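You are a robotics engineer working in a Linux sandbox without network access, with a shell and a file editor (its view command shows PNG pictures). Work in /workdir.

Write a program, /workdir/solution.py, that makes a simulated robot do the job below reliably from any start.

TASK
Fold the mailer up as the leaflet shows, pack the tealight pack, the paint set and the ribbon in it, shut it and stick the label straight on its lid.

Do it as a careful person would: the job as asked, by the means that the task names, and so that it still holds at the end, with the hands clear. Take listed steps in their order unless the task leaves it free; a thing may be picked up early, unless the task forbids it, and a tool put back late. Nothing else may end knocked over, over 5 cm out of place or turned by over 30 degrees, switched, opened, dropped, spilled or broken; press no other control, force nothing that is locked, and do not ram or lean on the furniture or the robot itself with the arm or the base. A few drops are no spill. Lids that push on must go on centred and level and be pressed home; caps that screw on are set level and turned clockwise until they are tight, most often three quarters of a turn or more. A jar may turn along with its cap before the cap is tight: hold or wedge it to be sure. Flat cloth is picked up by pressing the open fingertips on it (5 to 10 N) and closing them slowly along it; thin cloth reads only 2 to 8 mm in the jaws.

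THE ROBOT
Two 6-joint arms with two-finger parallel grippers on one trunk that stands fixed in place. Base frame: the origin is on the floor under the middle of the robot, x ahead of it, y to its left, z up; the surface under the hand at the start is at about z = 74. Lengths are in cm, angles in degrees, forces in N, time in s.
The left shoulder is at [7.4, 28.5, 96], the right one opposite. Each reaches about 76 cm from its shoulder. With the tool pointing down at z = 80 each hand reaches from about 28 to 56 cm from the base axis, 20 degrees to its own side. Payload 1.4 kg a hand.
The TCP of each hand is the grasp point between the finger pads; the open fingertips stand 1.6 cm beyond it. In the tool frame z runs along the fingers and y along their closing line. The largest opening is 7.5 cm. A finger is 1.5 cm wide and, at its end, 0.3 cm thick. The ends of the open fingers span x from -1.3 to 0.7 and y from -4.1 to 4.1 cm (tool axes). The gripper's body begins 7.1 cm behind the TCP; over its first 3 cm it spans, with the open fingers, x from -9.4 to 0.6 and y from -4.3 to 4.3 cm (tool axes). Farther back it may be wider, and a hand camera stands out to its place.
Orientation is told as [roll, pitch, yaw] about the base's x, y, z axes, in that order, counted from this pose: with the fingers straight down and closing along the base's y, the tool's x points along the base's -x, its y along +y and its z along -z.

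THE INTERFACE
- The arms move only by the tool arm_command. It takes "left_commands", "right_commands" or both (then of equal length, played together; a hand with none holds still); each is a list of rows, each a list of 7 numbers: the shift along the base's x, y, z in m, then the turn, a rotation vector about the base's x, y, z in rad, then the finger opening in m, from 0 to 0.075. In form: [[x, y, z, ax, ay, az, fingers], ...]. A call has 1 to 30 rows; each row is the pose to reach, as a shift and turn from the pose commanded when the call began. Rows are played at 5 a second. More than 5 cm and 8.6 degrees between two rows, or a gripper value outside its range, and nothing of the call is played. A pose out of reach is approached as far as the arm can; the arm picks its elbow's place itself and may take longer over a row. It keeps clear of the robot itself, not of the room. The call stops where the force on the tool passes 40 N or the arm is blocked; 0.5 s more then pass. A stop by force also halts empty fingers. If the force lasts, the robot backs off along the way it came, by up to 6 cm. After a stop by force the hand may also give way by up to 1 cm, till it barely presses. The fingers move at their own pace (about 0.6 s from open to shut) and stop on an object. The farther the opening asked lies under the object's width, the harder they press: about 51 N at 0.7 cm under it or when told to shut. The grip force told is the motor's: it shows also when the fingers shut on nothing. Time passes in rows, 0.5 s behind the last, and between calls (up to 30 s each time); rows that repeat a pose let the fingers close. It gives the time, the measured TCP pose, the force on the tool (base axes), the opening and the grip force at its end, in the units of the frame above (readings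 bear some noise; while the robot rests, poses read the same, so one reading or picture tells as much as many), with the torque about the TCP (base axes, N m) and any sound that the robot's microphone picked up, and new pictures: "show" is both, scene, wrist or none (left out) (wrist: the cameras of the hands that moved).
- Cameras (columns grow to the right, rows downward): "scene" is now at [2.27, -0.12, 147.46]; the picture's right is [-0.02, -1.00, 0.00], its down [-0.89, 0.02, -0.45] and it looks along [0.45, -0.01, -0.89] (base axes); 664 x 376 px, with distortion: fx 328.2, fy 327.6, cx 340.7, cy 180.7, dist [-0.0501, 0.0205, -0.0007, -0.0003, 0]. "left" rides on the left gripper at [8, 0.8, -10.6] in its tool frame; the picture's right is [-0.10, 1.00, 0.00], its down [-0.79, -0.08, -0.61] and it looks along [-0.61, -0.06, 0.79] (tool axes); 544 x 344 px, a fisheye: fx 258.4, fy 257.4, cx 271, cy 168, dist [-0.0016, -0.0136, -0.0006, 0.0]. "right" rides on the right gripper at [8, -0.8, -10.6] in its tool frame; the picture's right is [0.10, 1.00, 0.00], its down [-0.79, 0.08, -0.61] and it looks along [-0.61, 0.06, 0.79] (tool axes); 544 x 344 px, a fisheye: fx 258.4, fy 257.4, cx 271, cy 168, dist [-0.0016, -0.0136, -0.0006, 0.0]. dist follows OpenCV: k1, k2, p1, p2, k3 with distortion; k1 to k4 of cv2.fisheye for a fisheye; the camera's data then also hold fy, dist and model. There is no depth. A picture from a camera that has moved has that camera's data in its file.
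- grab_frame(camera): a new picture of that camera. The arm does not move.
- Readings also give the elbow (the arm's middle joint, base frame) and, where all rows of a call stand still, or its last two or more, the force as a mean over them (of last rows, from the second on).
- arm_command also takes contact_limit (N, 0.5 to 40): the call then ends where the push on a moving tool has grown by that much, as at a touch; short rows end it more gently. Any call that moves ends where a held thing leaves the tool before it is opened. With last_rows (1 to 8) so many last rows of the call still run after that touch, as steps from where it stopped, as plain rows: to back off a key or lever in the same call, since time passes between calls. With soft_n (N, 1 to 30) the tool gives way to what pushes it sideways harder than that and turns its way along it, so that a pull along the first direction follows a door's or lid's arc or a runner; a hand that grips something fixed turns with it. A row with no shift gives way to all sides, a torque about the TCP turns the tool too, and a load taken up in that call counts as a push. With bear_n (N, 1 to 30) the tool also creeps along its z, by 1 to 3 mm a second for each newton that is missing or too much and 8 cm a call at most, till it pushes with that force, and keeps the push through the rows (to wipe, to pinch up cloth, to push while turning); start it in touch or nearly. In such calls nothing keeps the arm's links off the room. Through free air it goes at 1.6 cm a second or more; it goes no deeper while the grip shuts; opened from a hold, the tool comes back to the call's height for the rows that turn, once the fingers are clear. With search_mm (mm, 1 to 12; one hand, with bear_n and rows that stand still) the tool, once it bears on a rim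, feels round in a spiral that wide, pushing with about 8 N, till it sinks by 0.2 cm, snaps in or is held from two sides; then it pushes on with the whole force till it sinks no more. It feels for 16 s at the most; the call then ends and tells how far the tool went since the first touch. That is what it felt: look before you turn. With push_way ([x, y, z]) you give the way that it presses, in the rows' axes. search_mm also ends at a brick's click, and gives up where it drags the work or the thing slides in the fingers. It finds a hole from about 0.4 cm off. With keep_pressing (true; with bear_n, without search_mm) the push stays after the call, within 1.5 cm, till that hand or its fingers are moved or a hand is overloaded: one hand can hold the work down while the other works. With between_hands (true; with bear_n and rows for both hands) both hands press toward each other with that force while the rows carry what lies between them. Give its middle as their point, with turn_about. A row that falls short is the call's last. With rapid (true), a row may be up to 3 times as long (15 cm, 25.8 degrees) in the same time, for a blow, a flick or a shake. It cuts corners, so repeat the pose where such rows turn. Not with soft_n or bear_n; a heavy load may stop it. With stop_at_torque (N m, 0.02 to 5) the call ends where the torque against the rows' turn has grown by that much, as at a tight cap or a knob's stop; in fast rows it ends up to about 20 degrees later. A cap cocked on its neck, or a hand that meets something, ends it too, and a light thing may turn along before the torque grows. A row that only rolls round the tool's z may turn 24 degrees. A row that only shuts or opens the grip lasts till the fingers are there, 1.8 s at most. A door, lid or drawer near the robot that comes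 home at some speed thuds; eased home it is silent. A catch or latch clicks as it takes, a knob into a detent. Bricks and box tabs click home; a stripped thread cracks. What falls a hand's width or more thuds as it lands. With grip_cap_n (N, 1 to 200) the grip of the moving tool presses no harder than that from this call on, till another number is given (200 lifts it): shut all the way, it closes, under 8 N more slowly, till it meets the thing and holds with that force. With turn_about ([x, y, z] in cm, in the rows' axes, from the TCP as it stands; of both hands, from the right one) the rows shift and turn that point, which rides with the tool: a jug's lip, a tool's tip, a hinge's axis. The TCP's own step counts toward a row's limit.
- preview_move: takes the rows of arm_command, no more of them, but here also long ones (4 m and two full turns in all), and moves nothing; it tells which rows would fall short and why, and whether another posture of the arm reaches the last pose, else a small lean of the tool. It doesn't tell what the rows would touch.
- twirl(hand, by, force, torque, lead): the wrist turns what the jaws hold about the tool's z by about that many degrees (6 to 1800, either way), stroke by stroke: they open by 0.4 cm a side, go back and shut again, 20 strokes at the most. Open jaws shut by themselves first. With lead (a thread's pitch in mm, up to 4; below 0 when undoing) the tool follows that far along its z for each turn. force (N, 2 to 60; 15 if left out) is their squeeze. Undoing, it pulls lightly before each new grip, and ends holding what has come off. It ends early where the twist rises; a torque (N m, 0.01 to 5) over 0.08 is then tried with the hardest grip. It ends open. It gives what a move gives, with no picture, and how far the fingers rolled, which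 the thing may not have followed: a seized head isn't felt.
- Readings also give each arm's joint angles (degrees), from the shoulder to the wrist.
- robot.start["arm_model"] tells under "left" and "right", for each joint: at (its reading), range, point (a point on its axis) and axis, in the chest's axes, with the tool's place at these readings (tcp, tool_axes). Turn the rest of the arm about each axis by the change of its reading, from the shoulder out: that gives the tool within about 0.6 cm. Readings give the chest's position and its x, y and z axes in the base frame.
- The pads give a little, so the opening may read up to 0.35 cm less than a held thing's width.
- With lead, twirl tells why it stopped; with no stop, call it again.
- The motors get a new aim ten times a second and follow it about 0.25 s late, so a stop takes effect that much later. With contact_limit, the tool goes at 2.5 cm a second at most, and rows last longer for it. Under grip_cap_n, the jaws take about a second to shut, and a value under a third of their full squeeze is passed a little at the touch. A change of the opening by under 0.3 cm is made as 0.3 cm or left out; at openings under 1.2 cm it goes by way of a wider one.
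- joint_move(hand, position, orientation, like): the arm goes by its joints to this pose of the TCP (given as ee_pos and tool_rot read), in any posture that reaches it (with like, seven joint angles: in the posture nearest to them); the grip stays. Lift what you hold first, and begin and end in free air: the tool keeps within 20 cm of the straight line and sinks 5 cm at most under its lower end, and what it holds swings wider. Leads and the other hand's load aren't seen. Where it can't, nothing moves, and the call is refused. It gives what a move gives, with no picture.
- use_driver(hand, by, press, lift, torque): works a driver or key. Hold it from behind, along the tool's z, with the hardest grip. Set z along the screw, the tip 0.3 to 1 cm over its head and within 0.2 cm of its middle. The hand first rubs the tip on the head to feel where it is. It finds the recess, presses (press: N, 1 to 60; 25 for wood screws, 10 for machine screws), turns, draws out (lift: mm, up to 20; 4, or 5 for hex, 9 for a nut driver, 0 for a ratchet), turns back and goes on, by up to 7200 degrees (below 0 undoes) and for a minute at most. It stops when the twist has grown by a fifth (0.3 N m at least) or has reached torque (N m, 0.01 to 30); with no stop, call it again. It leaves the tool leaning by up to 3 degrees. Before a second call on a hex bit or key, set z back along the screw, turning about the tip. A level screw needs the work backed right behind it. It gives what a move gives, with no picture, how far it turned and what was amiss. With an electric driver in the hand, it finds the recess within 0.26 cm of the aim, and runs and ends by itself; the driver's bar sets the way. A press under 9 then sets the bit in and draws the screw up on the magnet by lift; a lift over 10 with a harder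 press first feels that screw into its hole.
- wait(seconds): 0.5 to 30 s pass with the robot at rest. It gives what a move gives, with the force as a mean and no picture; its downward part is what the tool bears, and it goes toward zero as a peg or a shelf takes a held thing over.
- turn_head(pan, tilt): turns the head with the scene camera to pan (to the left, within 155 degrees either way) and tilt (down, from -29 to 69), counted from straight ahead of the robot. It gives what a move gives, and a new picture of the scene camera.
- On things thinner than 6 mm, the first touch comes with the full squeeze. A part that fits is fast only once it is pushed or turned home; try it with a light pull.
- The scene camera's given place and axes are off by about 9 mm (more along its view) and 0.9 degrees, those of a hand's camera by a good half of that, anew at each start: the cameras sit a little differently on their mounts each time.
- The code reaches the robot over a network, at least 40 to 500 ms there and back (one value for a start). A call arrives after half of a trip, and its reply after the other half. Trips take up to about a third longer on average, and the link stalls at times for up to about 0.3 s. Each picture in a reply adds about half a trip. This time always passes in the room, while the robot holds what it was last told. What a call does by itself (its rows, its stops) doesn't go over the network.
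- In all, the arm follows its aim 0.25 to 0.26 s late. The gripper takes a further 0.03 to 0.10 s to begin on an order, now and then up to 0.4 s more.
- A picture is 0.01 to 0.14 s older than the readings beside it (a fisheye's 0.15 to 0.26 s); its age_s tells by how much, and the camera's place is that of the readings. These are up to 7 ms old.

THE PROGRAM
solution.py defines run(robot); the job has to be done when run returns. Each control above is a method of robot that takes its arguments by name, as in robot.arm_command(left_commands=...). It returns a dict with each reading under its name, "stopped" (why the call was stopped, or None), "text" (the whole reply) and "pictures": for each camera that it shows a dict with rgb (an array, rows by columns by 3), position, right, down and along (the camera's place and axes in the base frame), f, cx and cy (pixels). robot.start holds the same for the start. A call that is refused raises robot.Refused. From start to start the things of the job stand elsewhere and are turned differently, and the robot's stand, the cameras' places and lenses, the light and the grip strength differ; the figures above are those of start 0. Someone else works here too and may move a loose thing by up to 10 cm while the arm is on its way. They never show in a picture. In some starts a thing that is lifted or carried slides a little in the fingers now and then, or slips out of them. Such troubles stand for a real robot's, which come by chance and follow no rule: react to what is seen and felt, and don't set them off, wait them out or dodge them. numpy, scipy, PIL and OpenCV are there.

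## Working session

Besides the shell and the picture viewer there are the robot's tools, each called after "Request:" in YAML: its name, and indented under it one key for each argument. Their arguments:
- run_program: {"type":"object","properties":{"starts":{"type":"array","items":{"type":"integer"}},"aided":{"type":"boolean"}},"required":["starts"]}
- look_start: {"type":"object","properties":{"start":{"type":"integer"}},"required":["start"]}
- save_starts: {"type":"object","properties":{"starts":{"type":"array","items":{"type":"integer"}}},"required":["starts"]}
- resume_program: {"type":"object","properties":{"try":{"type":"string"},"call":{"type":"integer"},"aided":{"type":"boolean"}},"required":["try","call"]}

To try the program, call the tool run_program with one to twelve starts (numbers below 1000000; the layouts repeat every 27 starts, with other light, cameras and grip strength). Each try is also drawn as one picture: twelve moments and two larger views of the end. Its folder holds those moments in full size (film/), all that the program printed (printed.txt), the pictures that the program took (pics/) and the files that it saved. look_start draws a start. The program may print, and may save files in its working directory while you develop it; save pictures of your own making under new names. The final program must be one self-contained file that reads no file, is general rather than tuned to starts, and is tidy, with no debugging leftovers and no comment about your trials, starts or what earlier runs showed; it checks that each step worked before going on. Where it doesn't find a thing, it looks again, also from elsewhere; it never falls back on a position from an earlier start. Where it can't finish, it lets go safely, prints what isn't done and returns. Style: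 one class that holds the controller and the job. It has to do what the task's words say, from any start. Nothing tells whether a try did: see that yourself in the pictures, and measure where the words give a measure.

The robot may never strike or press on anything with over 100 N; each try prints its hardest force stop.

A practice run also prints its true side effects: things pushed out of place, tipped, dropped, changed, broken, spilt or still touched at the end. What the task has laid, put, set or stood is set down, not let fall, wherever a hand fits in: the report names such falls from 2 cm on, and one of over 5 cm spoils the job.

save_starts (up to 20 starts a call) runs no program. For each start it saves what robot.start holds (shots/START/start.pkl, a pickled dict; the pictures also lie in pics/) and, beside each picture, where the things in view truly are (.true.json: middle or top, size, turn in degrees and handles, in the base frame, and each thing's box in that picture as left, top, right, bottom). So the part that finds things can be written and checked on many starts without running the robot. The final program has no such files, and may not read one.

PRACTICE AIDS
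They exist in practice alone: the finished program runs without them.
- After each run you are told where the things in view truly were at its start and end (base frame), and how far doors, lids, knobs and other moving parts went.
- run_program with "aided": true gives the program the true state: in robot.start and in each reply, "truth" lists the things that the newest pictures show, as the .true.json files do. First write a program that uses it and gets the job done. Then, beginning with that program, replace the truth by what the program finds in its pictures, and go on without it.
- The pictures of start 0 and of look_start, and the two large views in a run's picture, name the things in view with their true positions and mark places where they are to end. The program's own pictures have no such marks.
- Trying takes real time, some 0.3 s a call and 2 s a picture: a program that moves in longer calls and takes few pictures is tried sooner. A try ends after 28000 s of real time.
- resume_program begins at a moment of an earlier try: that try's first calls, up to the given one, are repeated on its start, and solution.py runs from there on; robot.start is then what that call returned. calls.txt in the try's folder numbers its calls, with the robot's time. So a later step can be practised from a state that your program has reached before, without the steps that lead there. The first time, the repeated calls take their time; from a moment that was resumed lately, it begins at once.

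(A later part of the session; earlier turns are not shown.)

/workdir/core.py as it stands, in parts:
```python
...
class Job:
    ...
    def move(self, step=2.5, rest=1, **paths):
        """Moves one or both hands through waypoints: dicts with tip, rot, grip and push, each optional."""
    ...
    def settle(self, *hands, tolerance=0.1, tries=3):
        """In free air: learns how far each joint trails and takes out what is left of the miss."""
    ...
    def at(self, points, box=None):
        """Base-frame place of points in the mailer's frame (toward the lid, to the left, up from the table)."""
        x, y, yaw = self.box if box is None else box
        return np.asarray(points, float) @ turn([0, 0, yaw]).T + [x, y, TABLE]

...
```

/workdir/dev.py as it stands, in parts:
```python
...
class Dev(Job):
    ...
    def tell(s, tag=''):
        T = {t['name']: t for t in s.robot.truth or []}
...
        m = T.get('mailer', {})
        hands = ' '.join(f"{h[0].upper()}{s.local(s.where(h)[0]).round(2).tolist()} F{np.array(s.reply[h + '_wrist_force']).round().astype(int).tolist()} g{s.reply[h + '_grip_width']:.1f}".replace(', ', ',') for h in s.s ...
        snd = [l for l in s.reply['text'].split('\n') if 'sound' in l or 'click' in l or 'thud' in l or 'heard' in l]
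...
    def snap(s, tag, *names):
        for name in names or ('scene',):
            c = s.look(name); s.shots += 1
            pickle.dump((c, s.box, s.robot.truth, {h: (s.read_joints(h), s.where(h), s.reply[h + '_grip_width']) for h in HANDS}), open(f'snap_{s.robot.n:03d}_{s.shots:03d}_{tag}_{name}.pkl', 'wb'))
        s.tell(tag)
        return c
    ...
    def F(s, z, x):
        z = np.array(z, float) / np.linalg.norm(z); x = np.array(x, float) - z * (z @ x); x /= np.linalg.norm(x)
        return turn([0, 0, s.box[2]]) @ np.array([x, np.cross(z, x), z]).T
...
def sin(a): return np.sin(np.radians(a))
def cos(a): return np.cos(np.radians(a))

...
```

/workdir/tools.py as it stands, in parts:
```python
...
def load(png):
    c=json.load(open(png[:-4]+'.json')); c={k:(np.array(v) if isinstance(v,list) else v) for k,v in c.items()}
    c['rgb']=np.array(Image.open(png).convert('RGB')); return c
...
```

```bash
cd /workdir; ls; cat core.py
```

```text
cal1.py
cal2.py
cal3.py
cal4.py
core.py
dev.py
exp.py
fit0.py
kin.py
mk.sh
mont.py
out.sh
pics
runs
shots
snaps.py
solution.py
st
start0
t1.py
tips.py
tools.py
view
from types import SimpleNamespace

import cv2
import numpy as np
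from scipy.ndimage import map_coordinates
from scipy.optimize import least_squares
from scipy.spatial.transform import Rotation

HANDS = ("left", "right")
SIDE = {"left": 1, "right": -1}
JOINTS = [0, 1, 3, 4, 5, 6]
DOWN = np.diag([-1.0, 1.0, -1.0])
TIP = np.array([0.0, 0.0, 1.6])
TIP_CORNERS = np.array([[0.67, 3.95, 1.6], [0.67, -3.95, 1.6]])
FRICTION = np.array([0.17, 0.68, 0.45, 0.3, 0.35, 0.33])
STIFFNESS = np.array([80.0, 80.0, 80.0, 10.0, 10.0, 10.0])
TABLE = 74.0
CARD = 0.29

HALF_OUTLINE = np.array([
    (-11.85, 1.0), (-11.85, 9.45), (-11.6, 9.5), (-11.6, 12.2), (-10.3, 14.6), (-5.65, 14.6), (-5.65, 16.1),
    (-5.3, 16.4), (-5.1, 22.9), (5.1, 22.9), (5.3, 16.4), (5.65, 16.1), (5.65, 14.6), (10.3, 14.6), (11.7, 12.2),
    (11.7, 9.45), (12.2, 8.7), (13.2, 10.8), (15, 12.7), (17.5, 13.8), (20.5, 13.8), (22.6, 8.62), (23, 8.2),
    (27, 8.2), (28.1, 7.6), (28.55, 6.4), (28.55, 0)])
OUTLINE = np.vstack([HALF_OUTLINE, (HALF_OUTLINE * [1, -1])[::-1]])


class Failed(Exception):
    pass


def turn(vector):
    """Rotation matrix of a rotation vector in degrees."""
    return cv2.Rodrigues(np.radians(np.asarray(vector, float)))[0]


def turn_of(matrix):
    """Rotation vector in degrees of a rotation matrix."""
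    return Rotation.from_matrix(matrix).as_rotvec(degrees=True)


def rpy(roll, pitch, yaw):
    return turn([0, 0, yaw]) @ turn([0, pitch, 0]) @ turn([roll, 0, 0]) @ DOWN


class Job:
    def __init__(self, robot):
        self.robot = robot
        self.reply = robot.start
        self.arms = {hand: self.make_arm(hand) for hand in HANDS}
        self.scene_error = np.zeros(6)
        self.box = None

    # ---------------------------------------------------------------- kinematics

    def make_arm(self, hand):
        start = self.robot.start
        model = start["arm_model"][hand]
        chest, axes = np.array(start["chest position"]), np.array(start["chest axes"]).T
        axis = np.array(model["axis"])[JOINTS] @ axes.T
        arm = SimpleNamespace(
            hand=hand, zero=np.array(model["at"])[JOINTS], limits=np.array(model["range"])[JOINTS],
            points=np.array(model["point"])[JOINTS] @ axes.T + chest,
            axes=axis / np.linalg.norm(axis, axis=1)[:, None], tcp=axes @ model["tcp"] + chest,
            tool=Rotation.from_matrix(axes @ np.array(model["tool_axes"]).T).as_matrix(),
            error=np.zeros(21), lag=np.array([-FRICTION, FRICTION]), way=np.zeros(6),
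            grip=min(start[hand + "_grip_width"], 7.5), push=np.zeros(3))
        arm.q = arm.zero.copy()
        arm.sent = self.fk(arm, arm.q)[:2]
        return arm

    @staticmethod
    def fk(arm, q):
        """TCP, tool axes, joint points and joint axes as the motors read them."""
        rot, shift, points, axes = np.eye(3), np.zeros(3), [], []
        for point, axis, angle in zip(arm.points, arm.axes, q - arm.zero):
            points.append(rot @ point + shift)
            axes.append(rot @ axis)
            rot = rot @ turn(axis * angle)
            shift = points[-1] - rot @ point
        return rot @ arm.tcp + shift, rot @ arm.tool, np.array(points), np.array(axes)

    def solve(self, arm, tcp, rot, q):
        q = np.array(q, float)
        for _ in range(60):
            at, now, points, axes = self.fk(arm, q)
            miss = np.r_[tcp - at, 20 * cv2.Rodrigues(rot @ now.T)[0].ravel()]
            if abs(miss).max() < 0.004:
                return q
            jac = np.vstack([np.cross(axes, at - points).T, 20 * axes.T])
            step = np.degrees(np.linalg.solve(jac.T @ jac + 0.2 * np.eye(6), jac.T @ miss))
            q += step * min(1, 15 / abs(step).max())
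        return q if abs(miss).max() < 0.1 else None

    def true_pose(self, arm, q, error=None):
        """Where the fingertips truly are at these joint readings."""
        error = arm.error if error is None else error
        tcp, rot = self.fk(arm, q + error[:6])[:2]
        mount = turn(error[9:12])
        rot = mount @ rot
        return arm.points[0] + mount @ (tcp - arm.points[0]) + error[6:9] + rot @ (TIP + error[18:21]), rot

    def ik(self, arm, tip, rot, q=None):
        """Joint readings that truly put the fingertips at this pose, or None."""
        error = arm.error
        mount = turn(error[9:12])
        tcp = arm.points[0] + mount.T @ (tip - rot @ (TIP + error[18:21]) - error[6:9] - arm.points[0])
        q = self.solve(arm, tcp, mount.T @ rot, (arm.q if q is None else q) + error[:6])
        return None if q is None else q - error[:6]

    def margin(self, hand, tip, rot):
        """Degrees that the nearest joint stays from its end at this pose."""
        arm = self.arms[hand]
        q = self.ik(arm, np.asarray(tip, float), rot, arm.zero)
        return -99 if q is None else np.minimum(q - arm.limits[:, 0], arm.limits[:, 1] - q).min()

    def read_joints(self, hand, reply=None):
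        reply = reply or self.reply
        rough = np.array(reply[hand + "_joint angles"])[JOINTS]
        q = self.solve(self.arms[hand], np.array(reply[hand + "_ee_pos"]), rpy(*reply[hand + "_tool_rot"]), rough)
        return rough if q is None else q

    def where(self, hand):
        return self.true_pose(self.arms[hand], self.read_joints(hand))

    def aim(self, hand):
        return self.true_pose(self.arms[hand], self.arms[hand].q)

    # ---------------------------------------------------------------- motion

    def command_for(self, arm):
        """The pose to command so that the soft joints come to arm.q and push with arm.push."""
        at, _, points, axes = self.fk(arm, arm.q)
        torque = np.cross(axes, (at - points) / 100) @ arm.push
        lag = arm.lag[0] + (arm.lag[1] - arm.lag[0]) * (arm.way + 1) / 2
        q = arm.q + lag + np.degrees(torque / STIFFNESS)
        return self.fk(arm, np.clip(q, arm.limits[:, 0] + 0.5, arm.limits[:, 1] - 0.5))[:2]

    def move(self, step=2.5, rest=1, **paths):
        """Moves one or both hands through waypoints: dicts with tip, rot, grip and push, each optional."""
        options = {key: paths.pop(key) for key in list(paths) if key not in HANDS}
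        paths = {hand: path if isinstance(path, list) else [path] for hand, path in paths.items()}
        rows = {hand: [] for hand in paths}
        for index in range(max(map(len, paths.values()))):
            legs, count = {}, 1
            for hand, path in paths.items():
                arm, goal = self.arms[hand], path[index] if index < len(path) else {}
                tip, rot = self.aim(hand)
                shift, spin = np.asarray(goal.get("tip", tip)) - tip, turn_of(goal.get("rot", rot) @ rot.T)
                extra = np.asarray(goal.get("push", arm.push)) - arm.push
                legs[hand] = (tip, rot, shift, spin, arm.push, extra, arm.grip, goal.get("grip", arm.grip))
                pace = goal.get("step", step)
                count = max(count, goal.get("rows", 1), np.linalg.norm(shift) / pace,
                            np.linalg.norm(spin) / min(6.0, 4 * pace), np.linalg.norm(extra) / 2.5)
            count = int(np.ceil(count - 0.01))
            for part in np.arange(1, count + 1) / count:
                for hand, (tip, rot, shift, spin, push, extra, grip, new_grip) in legs.items():
                    arm = self.arms[hand]
                    q = self.ik(arm, tip + part * shift, turn(part * spin) @ rot)
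                    if q is None:
                        raise Failed(f"the {hand} hand can't reach {np.round(tip + shift)}")
                    arm.way = np.clip(arm.way + (q - arm.q) / 0.1, -1, 1)
                    arm.q, arm.push, arm.grip = q, push + part * extra, grip + part * (new_grip - grip)
                    rows[hand].append((*self.command_for(arm), arm.grip))
        return self.play({hand: poses + poses[-1:] * rest for hand, poses in rows.items()}, **options)

    def play(self, rows, **options):
        total = len(next(iter(rows.values())))
        for first in range(0, total, 30):
            commands = {}
            for hand, poses in rows.items():
                arm = self.arms[hand]
                origin, axes = arm.sent
                commands[hand + "_commands"] = [
                    [*((tcp - origin) / 100), *np.radians(turn_of(rot @ axes.T)), min(max(grip, 0), 7.5) / 100]
                    for tcp, rot, grip in poses[first:first + 30]]
                arm.sent = poses[first:first + 30][-1][:2]
            self.reply = self.robot.arm_command(**commands, **options)
            if self.reply["stopped"] or "short" in self.reply["text"]:
                raise Failed(f"{self.reply['stopped']} {[l for l in self.reply['text'].splitlines() if 'short' in l]}")
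        return self.reply

    def settle(self, *hands, tolerance=0.1, tries=3):
        """In free air: learns how far each joint trails and takes out what is left of the miss."""
        for _ in range(tries):
            rows = {}
            for hand in hands:
                arm = self.arms[hand]
                if np.linalg.norm(self.where(hand)[0] - self.aim(hand)[0]) < tolerance:
                    continue
                for joint, miss in enumerate(arm.q - self.read_joints(hand)):
                    if abs(arm.way[joint]) == 1 and abs(miss) < 1.5:
                        arm.lag[int(arm.way[joint] > 0), joint] += miss
                    if abs(miss) > 0.06:
                        arm.way[joint] = np.sign(miss)
                rows[hand] = [(*self.command_for(arm), arm.grip)] * 2
            if not rows:
                break
            self.play(rows)

    # ---------------------------------------------------------------- cameras

    @staticmethod
    def project(camera, points):
        x, y, z = np.moveaxis((np.asarray(points, float) - camera.position) @ camera.axes, -1, 0)
        k = camera.dist
        if camera.fisheye:
            radius = np.hypot(x, y) + 1e-12
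            angle = np.arctan2(radius, z)
            t = angle * angle
            scale = angle * (1 + t * (k[0] + t * (k[1] + t * (k[2] + t * k[3])))) / radius
            a, b = x * scale, y * scale
        else:
            a, b = x / np.maximum(z, 1e-3), y / np.maximum(z, 1e-3)
            t = np.minimum(a * a + b * b, 2.5)
            scale = 1 + t * (k[0] + t * (k[1] + t * k[4]))
            a, b = (a * scale + 2 * k[2] * a * b + k[3] * (t + 2 * a * a),
                    b * scale + k[2] * (t + 2 * b * b) + 2 * k[3] * a * b)
        return np.stack([a, b], -1) * camera.focal + camera.centre

    @staticmethod
    def shifted(camera, error):
        return SimpleNamespace(**{**vars(camera), "position": camera.position + error[:3],
                                  "axes": turn(error[3:]) @ camera.axes})

    def hand_camera(self, arm, camera, error):
        tip, rot = self.true_pose(arm, camera.q, error)
        return tip + rot @ (camera.mount[0] + error[12:15]), rot @ turn(error[15:18]) @ camera.mount[1]

    def camera(self, name, reply):
        """The picture of that camera with the place where it truly was."""
        shot = reply["pictures"][name]
        axes = Rotation.from_matrix(np.array([shot["right"], shot["down"], shot["along"]]).T).as_matrix()
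        camera = SimpleNamespace(
            name=name, rgb=shot["rgb"], position=np.array(shot["position"]), axes=axes, dist=shot["dist"],
            fisheye=shot["model"] == "fisheye", focal=np.array([shot["f"], shot["fy"]]),
            centre=np.array([shot["cx"], shot["cy"]]))
        if name == "scene":
            return self.shifted(camera, self.scene_error)
        arm = self.arms[name]
        camera.q = self.read_joints(name, reply)
        tcp, rot = self.fk(arm, camera.q)[:2]
        camera.mount = rot.T @ (camera.position - tcp) - TIP, rot.T @ axes
        camera.position, camera.axes = self.hand_camera(arm, camera, arm.error)
        return camera

    def look(self, name):
        shot = self.robot.grab_frame(camera=name)
        return self.camera(name, {**self.reply, **shot})

    @staticmethod
    def sample(image, pixels):
        return map_coordinates(image.astype(np.float32), [pixels[..., 1], pixels[..., 0]], order=1)

    @staticmethod
    def card_colours(camera):
        """Masks of the pink card and the wood, and a picture that is bright on the card."""
        red, green, blue = np.moveaxis(cv2.GaussianBlur(camera.rgb.astype(np.float32), (0, 0), 0.7) + 4, -1, 0)
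        tint, lit = np.log(red * blue / green ** 2), red + green + blue > 180
        return lit & (tint > 0.18) & (tint < 0.9), lit & (tint < 0.05) & (red > 1.2 * blue), red + blue - 2 * green

    # ---------------------------------------------------------------- the flat blank and calibration

    def at(self, points, box=None):
        """Base-frame place of points in the mailer's frame (toward the lid, to the left, up from the table)."""
        x, y, yaw = self.box if box is None else box
        return np.asarray(points, float) @ turn([0, 0, yaw]).T + [x, y, TABLE]

    @staticmethod
    def outline_points():
        points, normals = [], []
        for a, b in zip(OUTLINE[:-1], OUTLINE[1:]):
            length = np.linalg.norm(b - a)
            count = int(length / 0.5) if length > 0.8 else 0
            for part in (np.arange(count) + 0.5) / max(count, 1):
                points.append([*(a + (b - a) * part), CARD])
                normals.append([(a - b)[1] / length, (b - a)[0] / length, 0])
        return np.array(points), np.array(normals)

    def find_blank(self, camera):
        pink = self.card_colours(camera)[0]
        x, y = np.meshgrid(np.arange(-10, 110, 0.5), np.arange(-75, 75, 0.5), indexing="ij")
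        plan = self.sample(pink, self.project(camera, np.stack([x, y, np.full_like(x, TABLE + CARD)], -1)))
        best = (0, None)
        for yaw in range(-180, 180, 3):
            shape = np.zeros((129, 129), np.float32)
            corners = OUTLINE @ turn([0, 0, yaw])[:2, :2].T * 2 + 64
            cv2.fillPoly(shape, [np.round(corners[:, ::-1]).astype(np.int32)], 1)
            _, score, _, (column, row) = cv2.minMaxLoc(cv2.matchTemplate(plan, shape, cv2.TM_CCOEFF_NORMED))
            if score > best[0]:
                best = score, np.array([x[row + 64, 0], y[0, column + 64], yaw])
        return best[1] if best[0] > 0.75 else None

    def camera_from_blank(self, camera, box, reach=4.0):
        """Where the camera is if the flat blank lies at box, with the weight of that estimate, or None."""
        points, normals = self.outline_points()
        pink, wood, bright = self.card_colours(camera)
        score = pink.astype(np.float32) - wood
        edge, inner, outer = (self.at(points + gap * normals, box) for gap in (0, -0.7, 0.7))
        tangents = self.at(points + 0.05 * np.cross(normals, [0, 0, 1]), box)
        shifts = np.arange(-reach, reach + 0.1, 0.6)
        guesses = [np.array([x, y, 0, 0, 0, yaw]) for x in shifts for y in shifts for yaw in (-4, 0, 4)]

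        def overlap(error):
            moved = self.shifted(camera, error)
            inside, outside = self.sample(score, self.project(moved, np.stack([inner[::2], outer[::2]])))
            return inside.sum() - outside.sum()

        error = max(guesses, key=overlap)
        for span in (12, 8, 5, 3, 3):
            moved = self.shifted(camera, error)
            pixels = self.project(moved, edge)
            across = (self.project(moved, tangents) - pixels)[:, ::-1] * [1, -1]
            across /= np.linalg.norm(across, axis=1)[:, None]
            across *= np.sign(((self.project(moved, outer) - pixels) * across).sum(1))[:, None]
            lines = pixels[:, None] + np.arange(-span - 3, span + 3.01, 0.25)[:, None] * across[:, None]
            profile = self.sample(bright, lines)
            drop = (profile[:, :-6] - profile[:, 6:])[:, 9:-9]
            index, each = drop.argmax(1) + 12, np.arange(len(lines))
            good = ((self.sample(pink, lines[each, index - 10]) > 0.9) & (drop.max(1) > 10)
                    & (self.sample(wood, lines[each, index + 12]) > 0.5))
            if good.sum() < 80:
                return None
            seen = lines[each, index][good]

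            def misses(error):
                return ((self.project(self.shifted(camera, error), edge[good]) - seen) * across[good]).sum(1)

            fit = least_squares(misses, error, loss="soft_l1", f_scale=0.5)
            error = fit.x
        if np.median(abs(fit.fun)) > 0.8:
            return None
        spread = 2.0 * np.linalg.inv(fit.jac.T @ fit.jac) + np.diag([0.06] * 3 + [0.15] * 3) ** 2
        return self.shifted(camera, error), np.linalg.cholesky(np.linalg.inv(spread)).T

    def find_fingertips(self, cameras):
        """Pixels of the open fingers' tips, which stand dark in every picture of a hand's camera."""
        image = cv2.GaussianBlur(np.median([c.rgb.max(2) for c in cameras], 0).astype(np.float32), (0, 0), 0.6)
        mounted = SimpleNamespace(**{**vars(cameras[0]), "position": cameras[0].mount[0] + TIP,
                                     "axes": cameras[0].mount[1]})
        found = []
        for left, top in self.project(mounted, TIP_CORNERS).astype(int) - 28:
            window = image[top:top + 70, left:left + 56]
            labels = cv2.connectedComponents((window < np.percentile(window, 12) + 45).astype(np.uint8))[1]
            rows, columns = np.nonzero(labels == np.bincount(labels[-1])[1:].argmax() + 1)
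            point = np.array([columns[rows <= rows.min() + 1].mean(), rows.min()])
            line = point + np.arange(-4, 4.01, 0.1)[:, None] * [0, 1]
            profile = self.sample(window, line)
            point = line[np.argmax(profile < (profile[:10].mean() + profile[-10:].mean()) / 2)]
            line = point + [0, 1.5] + np.arange(-5, 5.01, 0.25)[:, None] * [1, 0]
            profile = self.sample(window, line)
            weight = np.clip(min(profile[0], profile[-1]) - profile - 10, 1e-6, None)
            found.append([left + weight @ line[:, 0] / weight.sum(), top + point[1]])
        return mounted, np.array(found)

    def survey_poses(self, hand, count=8):
        """Well-reached poses, as unlike as may be, from which that hand's camera sees the blank."""
        arm, side, random = self.arms[hand], SIDE[hand], np.random.default_rng(0)
        poses, joints = [], []
        while len(poses) < 60:
            roll, pitch, yaw, u, v, height = random.uniform([-30, -35, 0, -9, -10, 6], [30, 10, 100, 10, 14, 15])
            tip, rot = self.at([u, side * v, height]), rpy(roll, pitch, -side * yaw)
            sight = rot @ [-0.35, 0, 0.94]
            eye = tip + rot @ [8, 0, -12.2]
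            target = eye + sight * (TABLE - eye[2]) / sight[2]
            wrist = tip + rot @ [-4.4, 0, -18]
            if (np.linalg.norm(target - self.at([3, 0, 0])) < 14 and min(eye[0], wrist[0]) > 23 and eye[2] > TABLE + 14
                    and self.margin(hand, tip, rot) > 8):
                poses.append((tip, rot))
                joints.append(self.ik(arm, tip, rot, arm.zero) / [10, 15, 20, 20, 20, 30])
        chosen = [0]
        while len(chosen) < count:
            apart = np.linalg.norm(np.array(joints)[:, None] - np.array(joints)[chosen], axis=2).min(1)
            chosen.append(int(apart.argmax()))
        return [poses[index] for index in sorted(chosen, key=lambda index: joints[index][0])]

    def calibrate(self, scene, views):
        """Fits both arms, the cameras' mounts and the blank's place to pictures of the blank."""
        guess = self.box
        fixes = {hand: [fix for fix in (self.camera_from_blank(c, guess) for c in views[hand]) if fix]
                 for hand in HANDS}
        scene_fix = self.camera_from_blank(scene, guess)
        if scene_fix is None or min(map(len, fixes.values())) < 4:
            return False
        tips = {hand: self.find_fingertips(views[hand]) for hand in HANDS}
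        spread = np.r_[0.6, 0.8, 0.8, 2, 2, 2.5, [0.5] * 3, [0.7] * 3, [0.35] * 3, [0.4] * 3, [0.1] * 3]

        def placed(camera, change):
            spin, centre = turn([0, 0, change[2]]), np.r_[guess[:2], 0]
            return spin @ (camera.position - centre) + centre + [*change[:2], 0], spin @ camera.axes, spin

        def gap(position, axes, camera, change):
            seen, seen_axes, spin = placed(camera, change)
            return np.r_[spin.T @ (position - seen), spin.T @ np.degrees(cv2.Rodrigues(axes @ seen_axes.T)[0].ravel())]

        def misses(x):
            out = [gap(scene.position, scene.axes, scene_fix[0], x[42:]) / ([0.8] * 3 + [0.9] * 3)]
            for hand, error in zip(HANDS, (x[:21], x[21:42])):
                out += [weight @ gap(*self.hand_camera(self.arms[hand], seen, error), seen, x[42:])
                        for seen, weight in fixes[hand]]
                mounted, pixels = tips[hand]
                out += [(self.project(self.shifted(mounted, error[12:18]), TIP_CORNERS) - pixels).ravel() / 0.5,
                        error / spread]
            return np.concatenate(out)

        fit = least_squares(misses, np.zeros(45), loss="soft_l1", f_scale=2.0, ftol=1e-4)
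        self.arms["left"].error, self.arms["right"].error = fit.x[:21], fit.x[21:42]
        self.box = guess + fit.x[42:]
        position, axes, _ = placed(scene_fix[0], fit.x[42:])
        self.scene_error = np.r_[position - scene.position, turn_of(axes @ scene.axes.T)]
        self.dbg = fit, fixes, tips
        return True
```

```bash
cd /workdir; cat dev.py; echo ------; cat exp.py; echo ------; cat out.sh mk.sh snaps.py; ls runs | tail -20
```

```text
import pickle, os, time
from PIL import Image
np.set_printoptions(suppress=True, linewidth=170, precision=2)
SHORT = {'front wall':'F','back wall':'B','lid':'L','tuck flap':'T','left front ear':'lfe','right front ear':'rfe','left back ear':'lbe','right back ear':'rbe','left outer wall':'lo','right outer wall':'ro','left wall top':'lt','right wall top':'rt','left inner wall':'li','right inner wall':'ri','left lid wing':'lw','right lid wing':'rw'}
class Counted:
    def __init__(s, robot, n=0): s._r = robot; s.n = n; s.start = robot.start; s.Refused = robot.Refused; s.truth = robot.start.get('truth')
    def __getattr__(s, name):
        f = getattr(s._r, name)
        def call(**k):
            o = f(**k)
            s.n += 1
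            if o.get('truth'): s.truth = o['truth']
            return o
        return call
class Dev(Job):
    shots = 0; show = HANDS
    def __init__(s, robot, state=None):
        if state is None: super().__init__(Counted(robot))
        else:
            st = pickle.load(open(state, 'rb')); s.__dict__.update(st['job']); s.robot = Counted(robot, st['n']); s.reply = robot.start
    def save(s, name):
        pickle.dump(dict(n=s.robot.n, job={k: v for k, v in s.__dict__.items() if k not in ('robot', 'reply', 'dbg')}), open(name + '.pkl', 'wb'))
        print('CHECKPOINT', name, 'call', s.robot.n, 't', s.reply['time_s'])
    def local(s, p): return (np.asarray(p) - [s.box[0], s.box[1], TABLE]) @ turn([0, 0, s.box[2]])
    def tell(s, tag=''):
        T = {t['name']: t for t in s.robot.truth or []}
        out = ' '.join(f"{SHORT[n[7:]]}={t['now']:.0f}" for n, t in sorted(T.items()) if n[7:] in SHORT and abs(t['now']) > 0.5)
        m = T.get('mailer', {})
        hands = ' '.join(f"{h[0].upper()}{s.local(s.where(h)[0]).round(2).tolist()} F{np.array(s.reply[h + '_wrist_force']).round().astype(int).tolist()} g{s.reply[h + '_grip_width']:.1f}".replace(', ', ',') for h in s.show)
        snd = [l for l in s.reply['text'].split('\n') if 'sound' in l or 'click' in l or 'thud' in l or 'heard' in l]
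        print(f"[{s.robot.n}] {tag}: {out} | {' '.join(map(str, [*m.get('centre', []), m.get('yaw'), m.get('tilt')]))} | {hands}", *snd)
    def snap(s, tag, *names):
        for name in names or ('scene',):
            c = s.look(name); s.shots += 1
            pickle.dump((c, s.box, s.robot.truth, {h: (s.read_joints(h), s.where(h), s.reply[h + '_grip_width']) for h in HANDS}), open(f'snap_{s.robot.n:03d}_{s.shots:03d}_{tag}_{name}.pkl', 'wb'))
        s.tell(tag)
        return c
    def R(s, roll=0, pitch=0, yaw=0): return turn([0, 0, s.box[2] + yaw]) @ turn([0, pitch, 0]) @ turn([roll, 0, 0]) @ DOWN
    def park(s, *hands):
        s.move(step=4, **{h: dict(tip=[30, 42 * SIDE[h], 96], rot=rpy(0, 0, 0)) for h in hands})
    def survey(s):
        s.park(*HANDS)
        s.reply = s.robot.turn_head(pan=0, tilt=60)
        scene = s.camera('scene', s.reply); s.box = s.find_blank(scene); views = {}
        for h in HANDS:
            views[h] = []; sd = SIDE[h]
            for tip, rot in s.survey_poses(h):
                s.move(step=3.5, rest=2, show='wrist', **{h: dict(tip=tip, rot=rot)})
                views[h].append(s.camera(h, s.reply))
            s.park(h)
        print('calibrated', s.calibrate(scene, views), s.box, [len(f) for f in s.dbg[1].values()], abs(s.dbg[0].fun).max())
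    def F(s, z, x):
        z = np.array(z, float) / np.linalg.norm(z); x = np.array(x, float) - z * (z @ x); x /= np.linalg.norm(x)
        return turn([0, 0, s.box[2]]) @ np.array([x, np.cross(z, x), z]).T
    def ang(s, key):
        return next((t['now'] for t in s.robot.truth if SHORT.get(t['name'][7:]) == key), None)
    def V(s, v): return turn([0, 0, s.box[2]]) @ np.array(v, float)
def sin(a): return np.sin(np.radians(a))
def cos(a): return np.cos(np.radians(a))

def run(robot):
    try: exp(robot)
    except Exception:
        import traceback; print(traceback.format_exc()[-700:])
    print('\n' * 3000)
------
def exp(robot):
    j = Dev(robot, '/workdir/st/cal5.pkl')
    G = 3.0; R = j.F([.5, 0, -1], [0, -1, 0]); off = R[:, 1] * G / 2 * np.sign(R[2, 1])
    P = lambda u, z, **k: dict(tip=j.at([u, -3, z]) + off, **k)
    print('off', j.local(j.at([0,0,0]) + off))
    j.move(left=dict(tip=j.at([4.5, 0, 3]), rot=j.F([.1, -.6, -1], [0, 1, 0]), grip=0), right=P(-13.5, 3, rot=R, grip=G))
    j.move(left=dict(tip=j.at([4.5, 0, 0.3])), right=P(-12.8, 0.5))
    j.move(left=dict(push=[0, 0, -15])); j.snap('hold'); j.show = ['right']
    arc = lambda a, r, **k: P(-5.62 - r * cos(a), .0 + r * sin(a), **k)
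    j.move(right=[P(-12.6, -1.2), P(-11.0, -1.2, step=.4)]); j.tell('touch')
    j.snap('pushed', 'right')
    for a in (-8, -4, 0, 5, 10, 15, 20): j.move(right=arc(a, 5.0)); j.tell('a%d' % a)
    j.snap('a20', 'right')
    if j.ang('F') < 8: return
    j.move(right=arc(20, 5.0, push=[0, 0, 0])); j.tell('under')
    j.move(right=[arc(a, 5.0) for a in range(30, 61, 10)]); j.snap('a60', 'right')
    j.move(right=[arc(a, 5.0) for a in (50, 40, 30, 20)]); j.snap('back20', 'right')
    j.move(right=[arc(20, 8), arc(10, 8), dict(tip=j.at([-13, -7.5, 1]), grip=0)]); off = 0; j.tell('free')
    for top in (90, 120, 140):
        j.move(right=[arc(a, 5.0) for a in range(10, top + 1, 10)]); j.snap('a%d' % top, 'right')
        j.move(right=[arc(a, 5.0) for a in range(top, 9, -10)]); j.snap('back', 'right')
    for i in range(2):
        j.reply = j.robot.wait(seconds=15); j.tell('wait')
    j.snap('end', 'scene', 'left')
------
#!/bin/sh
R=$(ls -d runs/* | tail -1); echo $R; grep . $R/printed.txt | cut -c1-${1:-260}
#!/bin/sh
cat core.py dev.py ${1:-exp.py} > solution.py
import sys,glob,pickle
from core import *
from mont import mont
def lastrun(): return sorted(glob.glob('runs/*'))[-1]
def loadsn(pat='*',run=None): return [(f,pickle.load(open(f,'rb'))) for f in sorted(glob.glob((run or lastrun())+'/snap_'+pat+'.pkl'))]
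def crop(c,box,half=95,size=440):
    if c.name!='scene': return cv2.resize(c.rgb[::-1,::-1],None,fx=size/344,fy=size/344,interpolation=cv2.INTER_CUBIC)
    q=Job.project(c,np.array([box[0]+3,box[1],78.])); s=size/(2*half)
    M=np.array([[s,0,size*.79-s*q[0]],[0,s,size/2-s*q[1]]]); return cv2.warpAffine(c.rgb,M,(int(size*1.58),size),flags=cv2.INTER_CUBIC)
if __name__=='__main__':
    pat=sys.argv[1] if len(sys.argv)>1 else '*'; size=int(sys.argv[2]) if len(sys.argv)>2 else 300; cols=int(sys.argv[3]) if len(sys.argv)>3 else 3
    S=loadsn(pat,sys.argv[4] if len(sys.argv)>4 else None)
    mont([crop(d[0],d[1],size=size) for f,d in S],'view/a.png',cols,1,[f.split('snap_')[1][:-4] for f,d in S])
003_start0
004_start0
005_start0
005_start5
005_start7
006_start0
007_start0
008_start5
009_start5
010_start5
011_start5
012_start5
```

View /workdir/start0/pics/000_scene.png

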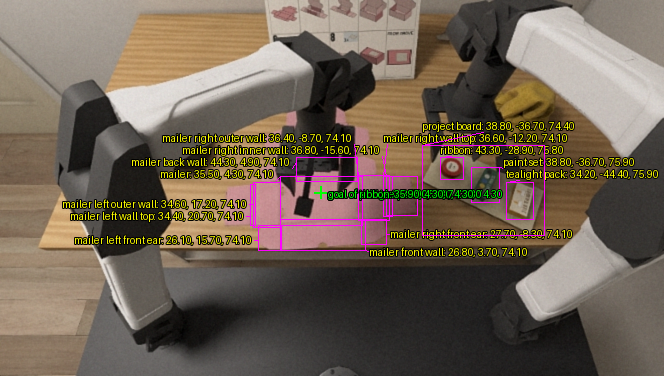

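```bash
cd /workdir; python3 -c "
import json,glob
T=json.load(open(sorted(glob.glob('shots/5/pics/*scene*.true.json'))[0]))
for t in (T if isinstance(T,list) else T.get('things',T)): print({k:v for k,v in t.items() if k!='box'})
"; ls view; cat runs/012_start5/printed.txt | grep . | cut -c1-250
```

```text
{'name': 'mailer', 'centre': [42.6, -3.6, 74.1], 'size': [19.6, 11.3, 0.3], 'yaw': -86.0, 'tilt': 0, 'foot_top_z': [74.0, 74.3]}
{'name': 'tealight pack', 'centre': [42.2, -40.5, 75.9], 'size': [8.2, 4.2, 2.0], 'yaw': -73.0, 'tilt': 0, 'foot_top_z': [74.9, 76.9]}
{'name': 'mailer inside', 'top': [43.0, -3.6, 74.3], 'size': [15.2, 8.6], 'yaw': -86.0}
{'name': 'paint set', 'centre': [50.9, -38.3, 75.9], 'size': [8.8, 3.2, 2.0], 'yaw': -80.0, 'tilt': 0, 'foot_top_z': [74.9, 76.9]}
{'name': 'ribbon', 'centre': [59.6, -36.1, 75.8], 'size': [5.2, 5.2, 1.8], 'yaw': -76.0, 'tilt': 0, 'foot_top_z': [74.9, 76.7]}
{'name': 'label', 'centre': [54.5, 31.0, 81.5], 'size': [9.0, 6.6, 0.0], 'yaw': -90.0, 'tilt': 0, 'foot_top_z': [81.5, 81.6]}
{'name': 'mailer left front ear', 'centre': [33.0, 7.7, 74.1], 'handles': [[33.3, 9.7, 74.1]], 'moves': 'turns', 'axis': [1.0, 0.08, 0.0], 'pivot': [33.0, 5.2, 74.1], 'now': -0.0, 'shut_open': [90.0, 0.0]}
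{'name': 'mailer front wall', 'centre': [33.8, -4.3, 74.1], 'moves': 'turns', 'axis': [-0.08, 1.0, 0.0], 'pivot': [36.9, -4.0, 74.1], 'now': -0.0, 'shut_open': [90.0, 0.0]}
{'name': 'mailer left outer wall', 'centre': [41.6, 9.4, 74.1], 'moves': 'turns', 'axis': [1.0, 0.08, 0.0], 'pivot': [41.8, 6.2, 74.1], 'now': -0.0, 'shut_open': [90.0, 0.0]}
{'name': 'mailer left wall top', 'centre': [41.3, 12.8, 74.1], 'moves': 'turns', 'axis': [1.0, 0.08, 0.0], 'pivot': [41.3, 12.5, 74.1], 'now': 0.0, 'shut_open': [90.0, 0.0]}
{'name': 'mailer left inner wall', 'centre': [41.0, 16.3, 74.1], 'handles': [[40.9, 18.6, 74.1]], 'moves': 'turns', 'axis': [1.0, 0.08, 0.0], 'pivot': [41.3, 13.2, 74.1], 'now': 0.0, 'shut_open': [90.0, 0.0]}
{'name': 'mailer left back ear', 'centre': [50.3, 9.0, 74.1], 'handles': [[49.8, 10.9, 74.1]], 'moves': 'turns', 'axis': [1.0, 0.08, 0.0], 'pivot': [50.7, 6.6, 74.1], 'now': 0.0, 'shut_open': [90.0, 0.0]}
{'name': 'mailer right front ear', 'centre': [34.9, -16.2, 74.1], 'handles': [[35.4, -18.1, 74.1]], 'moves': 'turns', 'axis': [-1.0, -0.08, 0.0], 'pivot': [34.5, -13.7, 74.1], 'now': -0.0, 'shut_open': [90.0, 0.0]}
{'name': 'mailer back wall', 'centre': [51.4, -2.9, 74.1], 'moves': 'turns', 'axis': [0.08, -1.0, 0.0], 'pivot': [48.2, -3.2, 74.1], 'now': -0.0, 'shut_open': [90.0, 0.0]}
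{'name': 'mailer right outer wall', 'centre': [43.6, -16.6, 74.1], 'moves': 'turns', 'axis': [-1.0, -0.08, 0.0], 'pivot': [43.3, -13.4, 74.1], 'now': -0.0, 'shut_open': [90.0, 0.0]}
{'name': 'mailer right wall top', 'centre': [43.8, -20.0, 74.1], 'moves': 'turns', 'axis': [-1.0, -0.08, 0.0], 'pivot': [43.8, -19.7, 74.1], 'now': 0.0, 'shut_open': [90.0, 0.0]}
a.png
b.png
off [1.34 0.   0.67]
[24] hold:  | 42.6 -3.6 74.1 -86.0 0 | L[3.95,0.27,0.06] F[0,1,16] g0.0 R[-11.42,-2.91,1.26] F[0,0,0] g3.0
[25] touch:  | 42.6 -3.6 74.1 -86.0 0 | R[-9.89,-3.03,-0.63] F[-1,-1,0] g3.0
[26] pushed:  | 42.6 -3.6 74.1 -86.0 0 | R[-9.89,-3.03,-0.63] F[-1,-1,0] g3.0
[27] a-8: F=1 | 42.6 -3.6 74.1 -86.0 0 | R[-9.83,-3.01,-0.45] F[-1,1,-1] g3.0
[28] a-4: F=4 | 42.6 -3.6 74.2 -86.0 0 | R[-9.83,-3.01,-0.16] F[-1,1,-1] g3.0
[29] a0: F=5 | 42.6 -3.6 74.2 -86.0 0 | R[-9.94,-3.09,0.15] F[-1,-1,-2] g3.0
[30] a5: F=6 | 42.6 -3.6 74.2 -86.0 0 | R[-10.0,-3.08,0.48] F[-1,1,-3] g3.0
[31] a10: F=6 | 42.6 -3.6 74.2 -86.0 1 | R[-10.1,-3.15,0.88] F[0,-1,-3] g3.0
[32] a15: B=1 F=6 | 42.6 -3.6 74.2 -86.0 1 | R[-10.17,-3.23,1.21] F[-2,0,-2] g3.0
 0, 5, 10, 15, 20): j.move(right=arc(a, 5.0)); j.tell('a%d' % a)
                                         ~~~~~~^^^^^^^^^^^^^^^^^^^
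  File "solution.py", line 165, in move
    return self.play({hand: poses + poses[-1:] * rest for hand, poses in rows.items()}, **options)
           ~~~~~~~~~^^^^^^^^^^^^^^^^^^^^^^^^^^^^^^^^^^^^^^^^^^^^^^^^^^^^^^^^^^^^^^^^^^^^^^^^^^^^^^
  File "solution.py", line 180, in play
    raise Failed(f"{self.reply['stopped']} {[l for l in self.reply['text'].splitlines() if 'short' in l]}")
<run_path>.Failed: stopped in row 2 (left hand): the force on the tool passed its limit at 40 N (the readings are from after the stop); the commanded pose is now the measured one []
```

```bash
cd /workdir; cat > exp.py <<'EOF'
def exp(robot):
    j = Dev(robot, '/workdir/st/cal5.pkl'); j.show = ['right']
    v = -3
    def pose(a, gap=6.9, dz=0, **k):
        p = np.array([-cos(a), 0, sin(a)]); m = np.array([sin(a), 0, cos(a)])
        return dict(tip=j.at(np.array([-4.95, v, 0.3 + dz]) + p * gap / 2), rot=j.F(-m, [0, -1, 0]), **k)
    j.move(right=pose(-3, 7.2, 3, grip=7.4)); j.settle('right'); j.snap('above', 'scene', 'right')
    j.move(right=pose(-3, 7.2, 0, step=1)); j.tell('down')
    j.move(right=dict(push=[0, 0, -12])); j.tell('press')
    j.move(right=dict(grip=0), rest=6, grip_cap_n=6); j.snap('shut', 'right'); print(j.reply['right_grip_force'])
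    for a in (0, 5, 10, 15, 20, 30, 40):
        j.move(right=pose(a)); j.tell('a%d' % a); print(j.reply['right_grip_force'], j.reply['right_torque'])
        if a in (10, 40): j.snap('a%d' % a, 'right')
    j.move(right=dict(grip=7.5), rest=4); j.snap('open', 'right')
    j.move(right=dict(push=[0, 0, 0])); j.move(right=pose(40, dz=4)); j.snap('up', 'right', 'scene')
EOF
./mk.sh
```

```text
(no output)
```

Request:
resume_program:
  try: "009_start5"
  call: 20
  aided: true

```text
start 5: the program ran to its end; ended at 93 s after 18 calls; force stops 0; side effects: parcel front is still touched; picture: runs/013_start5/film.png
truly, at the start (base frame, cm): mailer middle [42.6, -3.6, 74.1], turned -86.0 degrees; tealight pack middle [42.2, -40.5, 75.9], turned -73.0 degrees; mailer inside top [43.0, -3.6, 74.3], turned -86.0 degrees; paint set middle [50.9, -38.3, 75.9], turned -80.0 degrees; ribbon middle [59.6, -36.1, 75.8], turned -76.0 degrees; label middle [54.5, 31.0, 81.5], turned -90.0 degrees; mailer left front ear middle [33.0, 7.7, 74.1], turned to -0.0 degrees (shut 90.0, open 0.0); mailer front wall middle [33.8, -4.3, 74.1], turned to -0.0 degrees (shut 90.0, open 0.0); mailer left outer wall middle [41.6, 9.4, 74.1], turned to -0.0 degrees (shut 90.0, open 0.0); mailer left wall top middle [41.3, 12.8, 74.1], turned to 0.0 degrees (shut 90.0, open 0.0); mailer left inner wall middle [41.0, 16.3, 74.1], turned to 0.0 degrees (shut 90.0, open 0.0); mailer left back ear middle [50.3, 9.0, 74.1], turned to 0.0 degrees (shut 90.0, open 0.0); mailer right front ear middle [34.9, -16.2, 74.1], turned to -0.0 degrees (shut 90.0, open 0.0); mailer back wall middle [51.4, -2.9, 74.1], turned to -0.0 degrees (shut 90.0, open 0.0); mailer right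 outer wall middle [43.6, -16.6, 74.1], turned to -0.0 degrees (shut 90.0, open 0.0); mailer right wall top middle [43.8, -20.0, 74.1], turned to 0.0 degrees (shut 90.0, open 0.0)
truly, at the end (base frame, cm): mailer middle [42.2, -3.5, 74.2], turned -86.0 degrees; tealight pack middle [42.2, -40.5, 75.9], turned -73.0 degrees; mailer inside top [42.6, -3.4, 74.3], turned -86.0 degrees; paint set middle [50.9, -38.3, 75.9], turned -80.0 degrees; ribbon middle [59.6, -36.1, 75.8], turned -76.0 degrees; label middle [54.5, 31.0, 81.5], turned -90.0 degrees; mailer front wall middle [33.5, -4.1, 74.3], turned to 3.0 degrees (shut 90.0, open 0.0); mailer right front ear middle [34.5, -16.1, 74.3], turned to 0.0 degrees (shut 90.0, open 0.0); mailer right outer wall middle [43.2, -16.4, 74.2], turned to 0.0 degrees (shut 90.0, open 0.0); mailer right wall top middle [43.4, -19.9, 74.2], turned to 0.0 degrees (shut 90.0, open 0.0); mailer back wall middle [51.0, -2.8, 74.2], turned to -0.0 degrees (shut 90.0, open 0.0); mailer left front ear middle [32.7, 7.9, 74.3], turned to 0.0 degrees (shut 90.0, open 0.0); mailer right back ear middle [51.7, -14.8, 74.2], turned to 0.0 degrees (shut 90.0, open 0.0); mailer left outer wall middle [41.3, 9.5, 74.2], turned to 0.0 degrees (shut 90.0, open 0.0); mailer right inner wall middle [43.7, -23.3, 74.2], turned to 0.0 degrees (shut 90.0, open 0.0); mailer left wall top middle [41.0, 13.0, 74.2], turned to 0.0 degrees (shut 90.0, open 0.0)
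truly, parts that move: mailer left front ear turns from 90 (shut) to 0 (open) degrees: -0 at the start, -0 to -0 on the way, 0 at the end; mailer front wall turns from 90 (shut) to 0 (open) degrees: -0 at the start, -0 to 16.9 on the way, 3 at the end; mailer left outer wall turns from 90 (shut) to 0 (open) degrees: -0 at the start, -0 to 0.1 on the way, 0 at the end; mailer left wall top turns from 90 (shut) to 0 (open) degrees: 0 at the start, 0 to 0 on the way, 0 at the end; mailer left inner wall turns from 90 (shut) to 0 (open) degrees: 0 at the start, 0 to 0 on the way, 0 at the end; mailer left back ear turns from 90 (shut) to 0 (open) degrees: 0 at the start, 0 to 0 on the way, 0 at the end; mailer right front ear turns from 90 (shut) to 0 (open) degrees: -0 at the start, -0 to -0 on the way, 0 at the end; mailer back wall turns from 90 (shut) to 0 (open) degrees: -0 at the start, -0 to -0 on the way, -0 at the end
```

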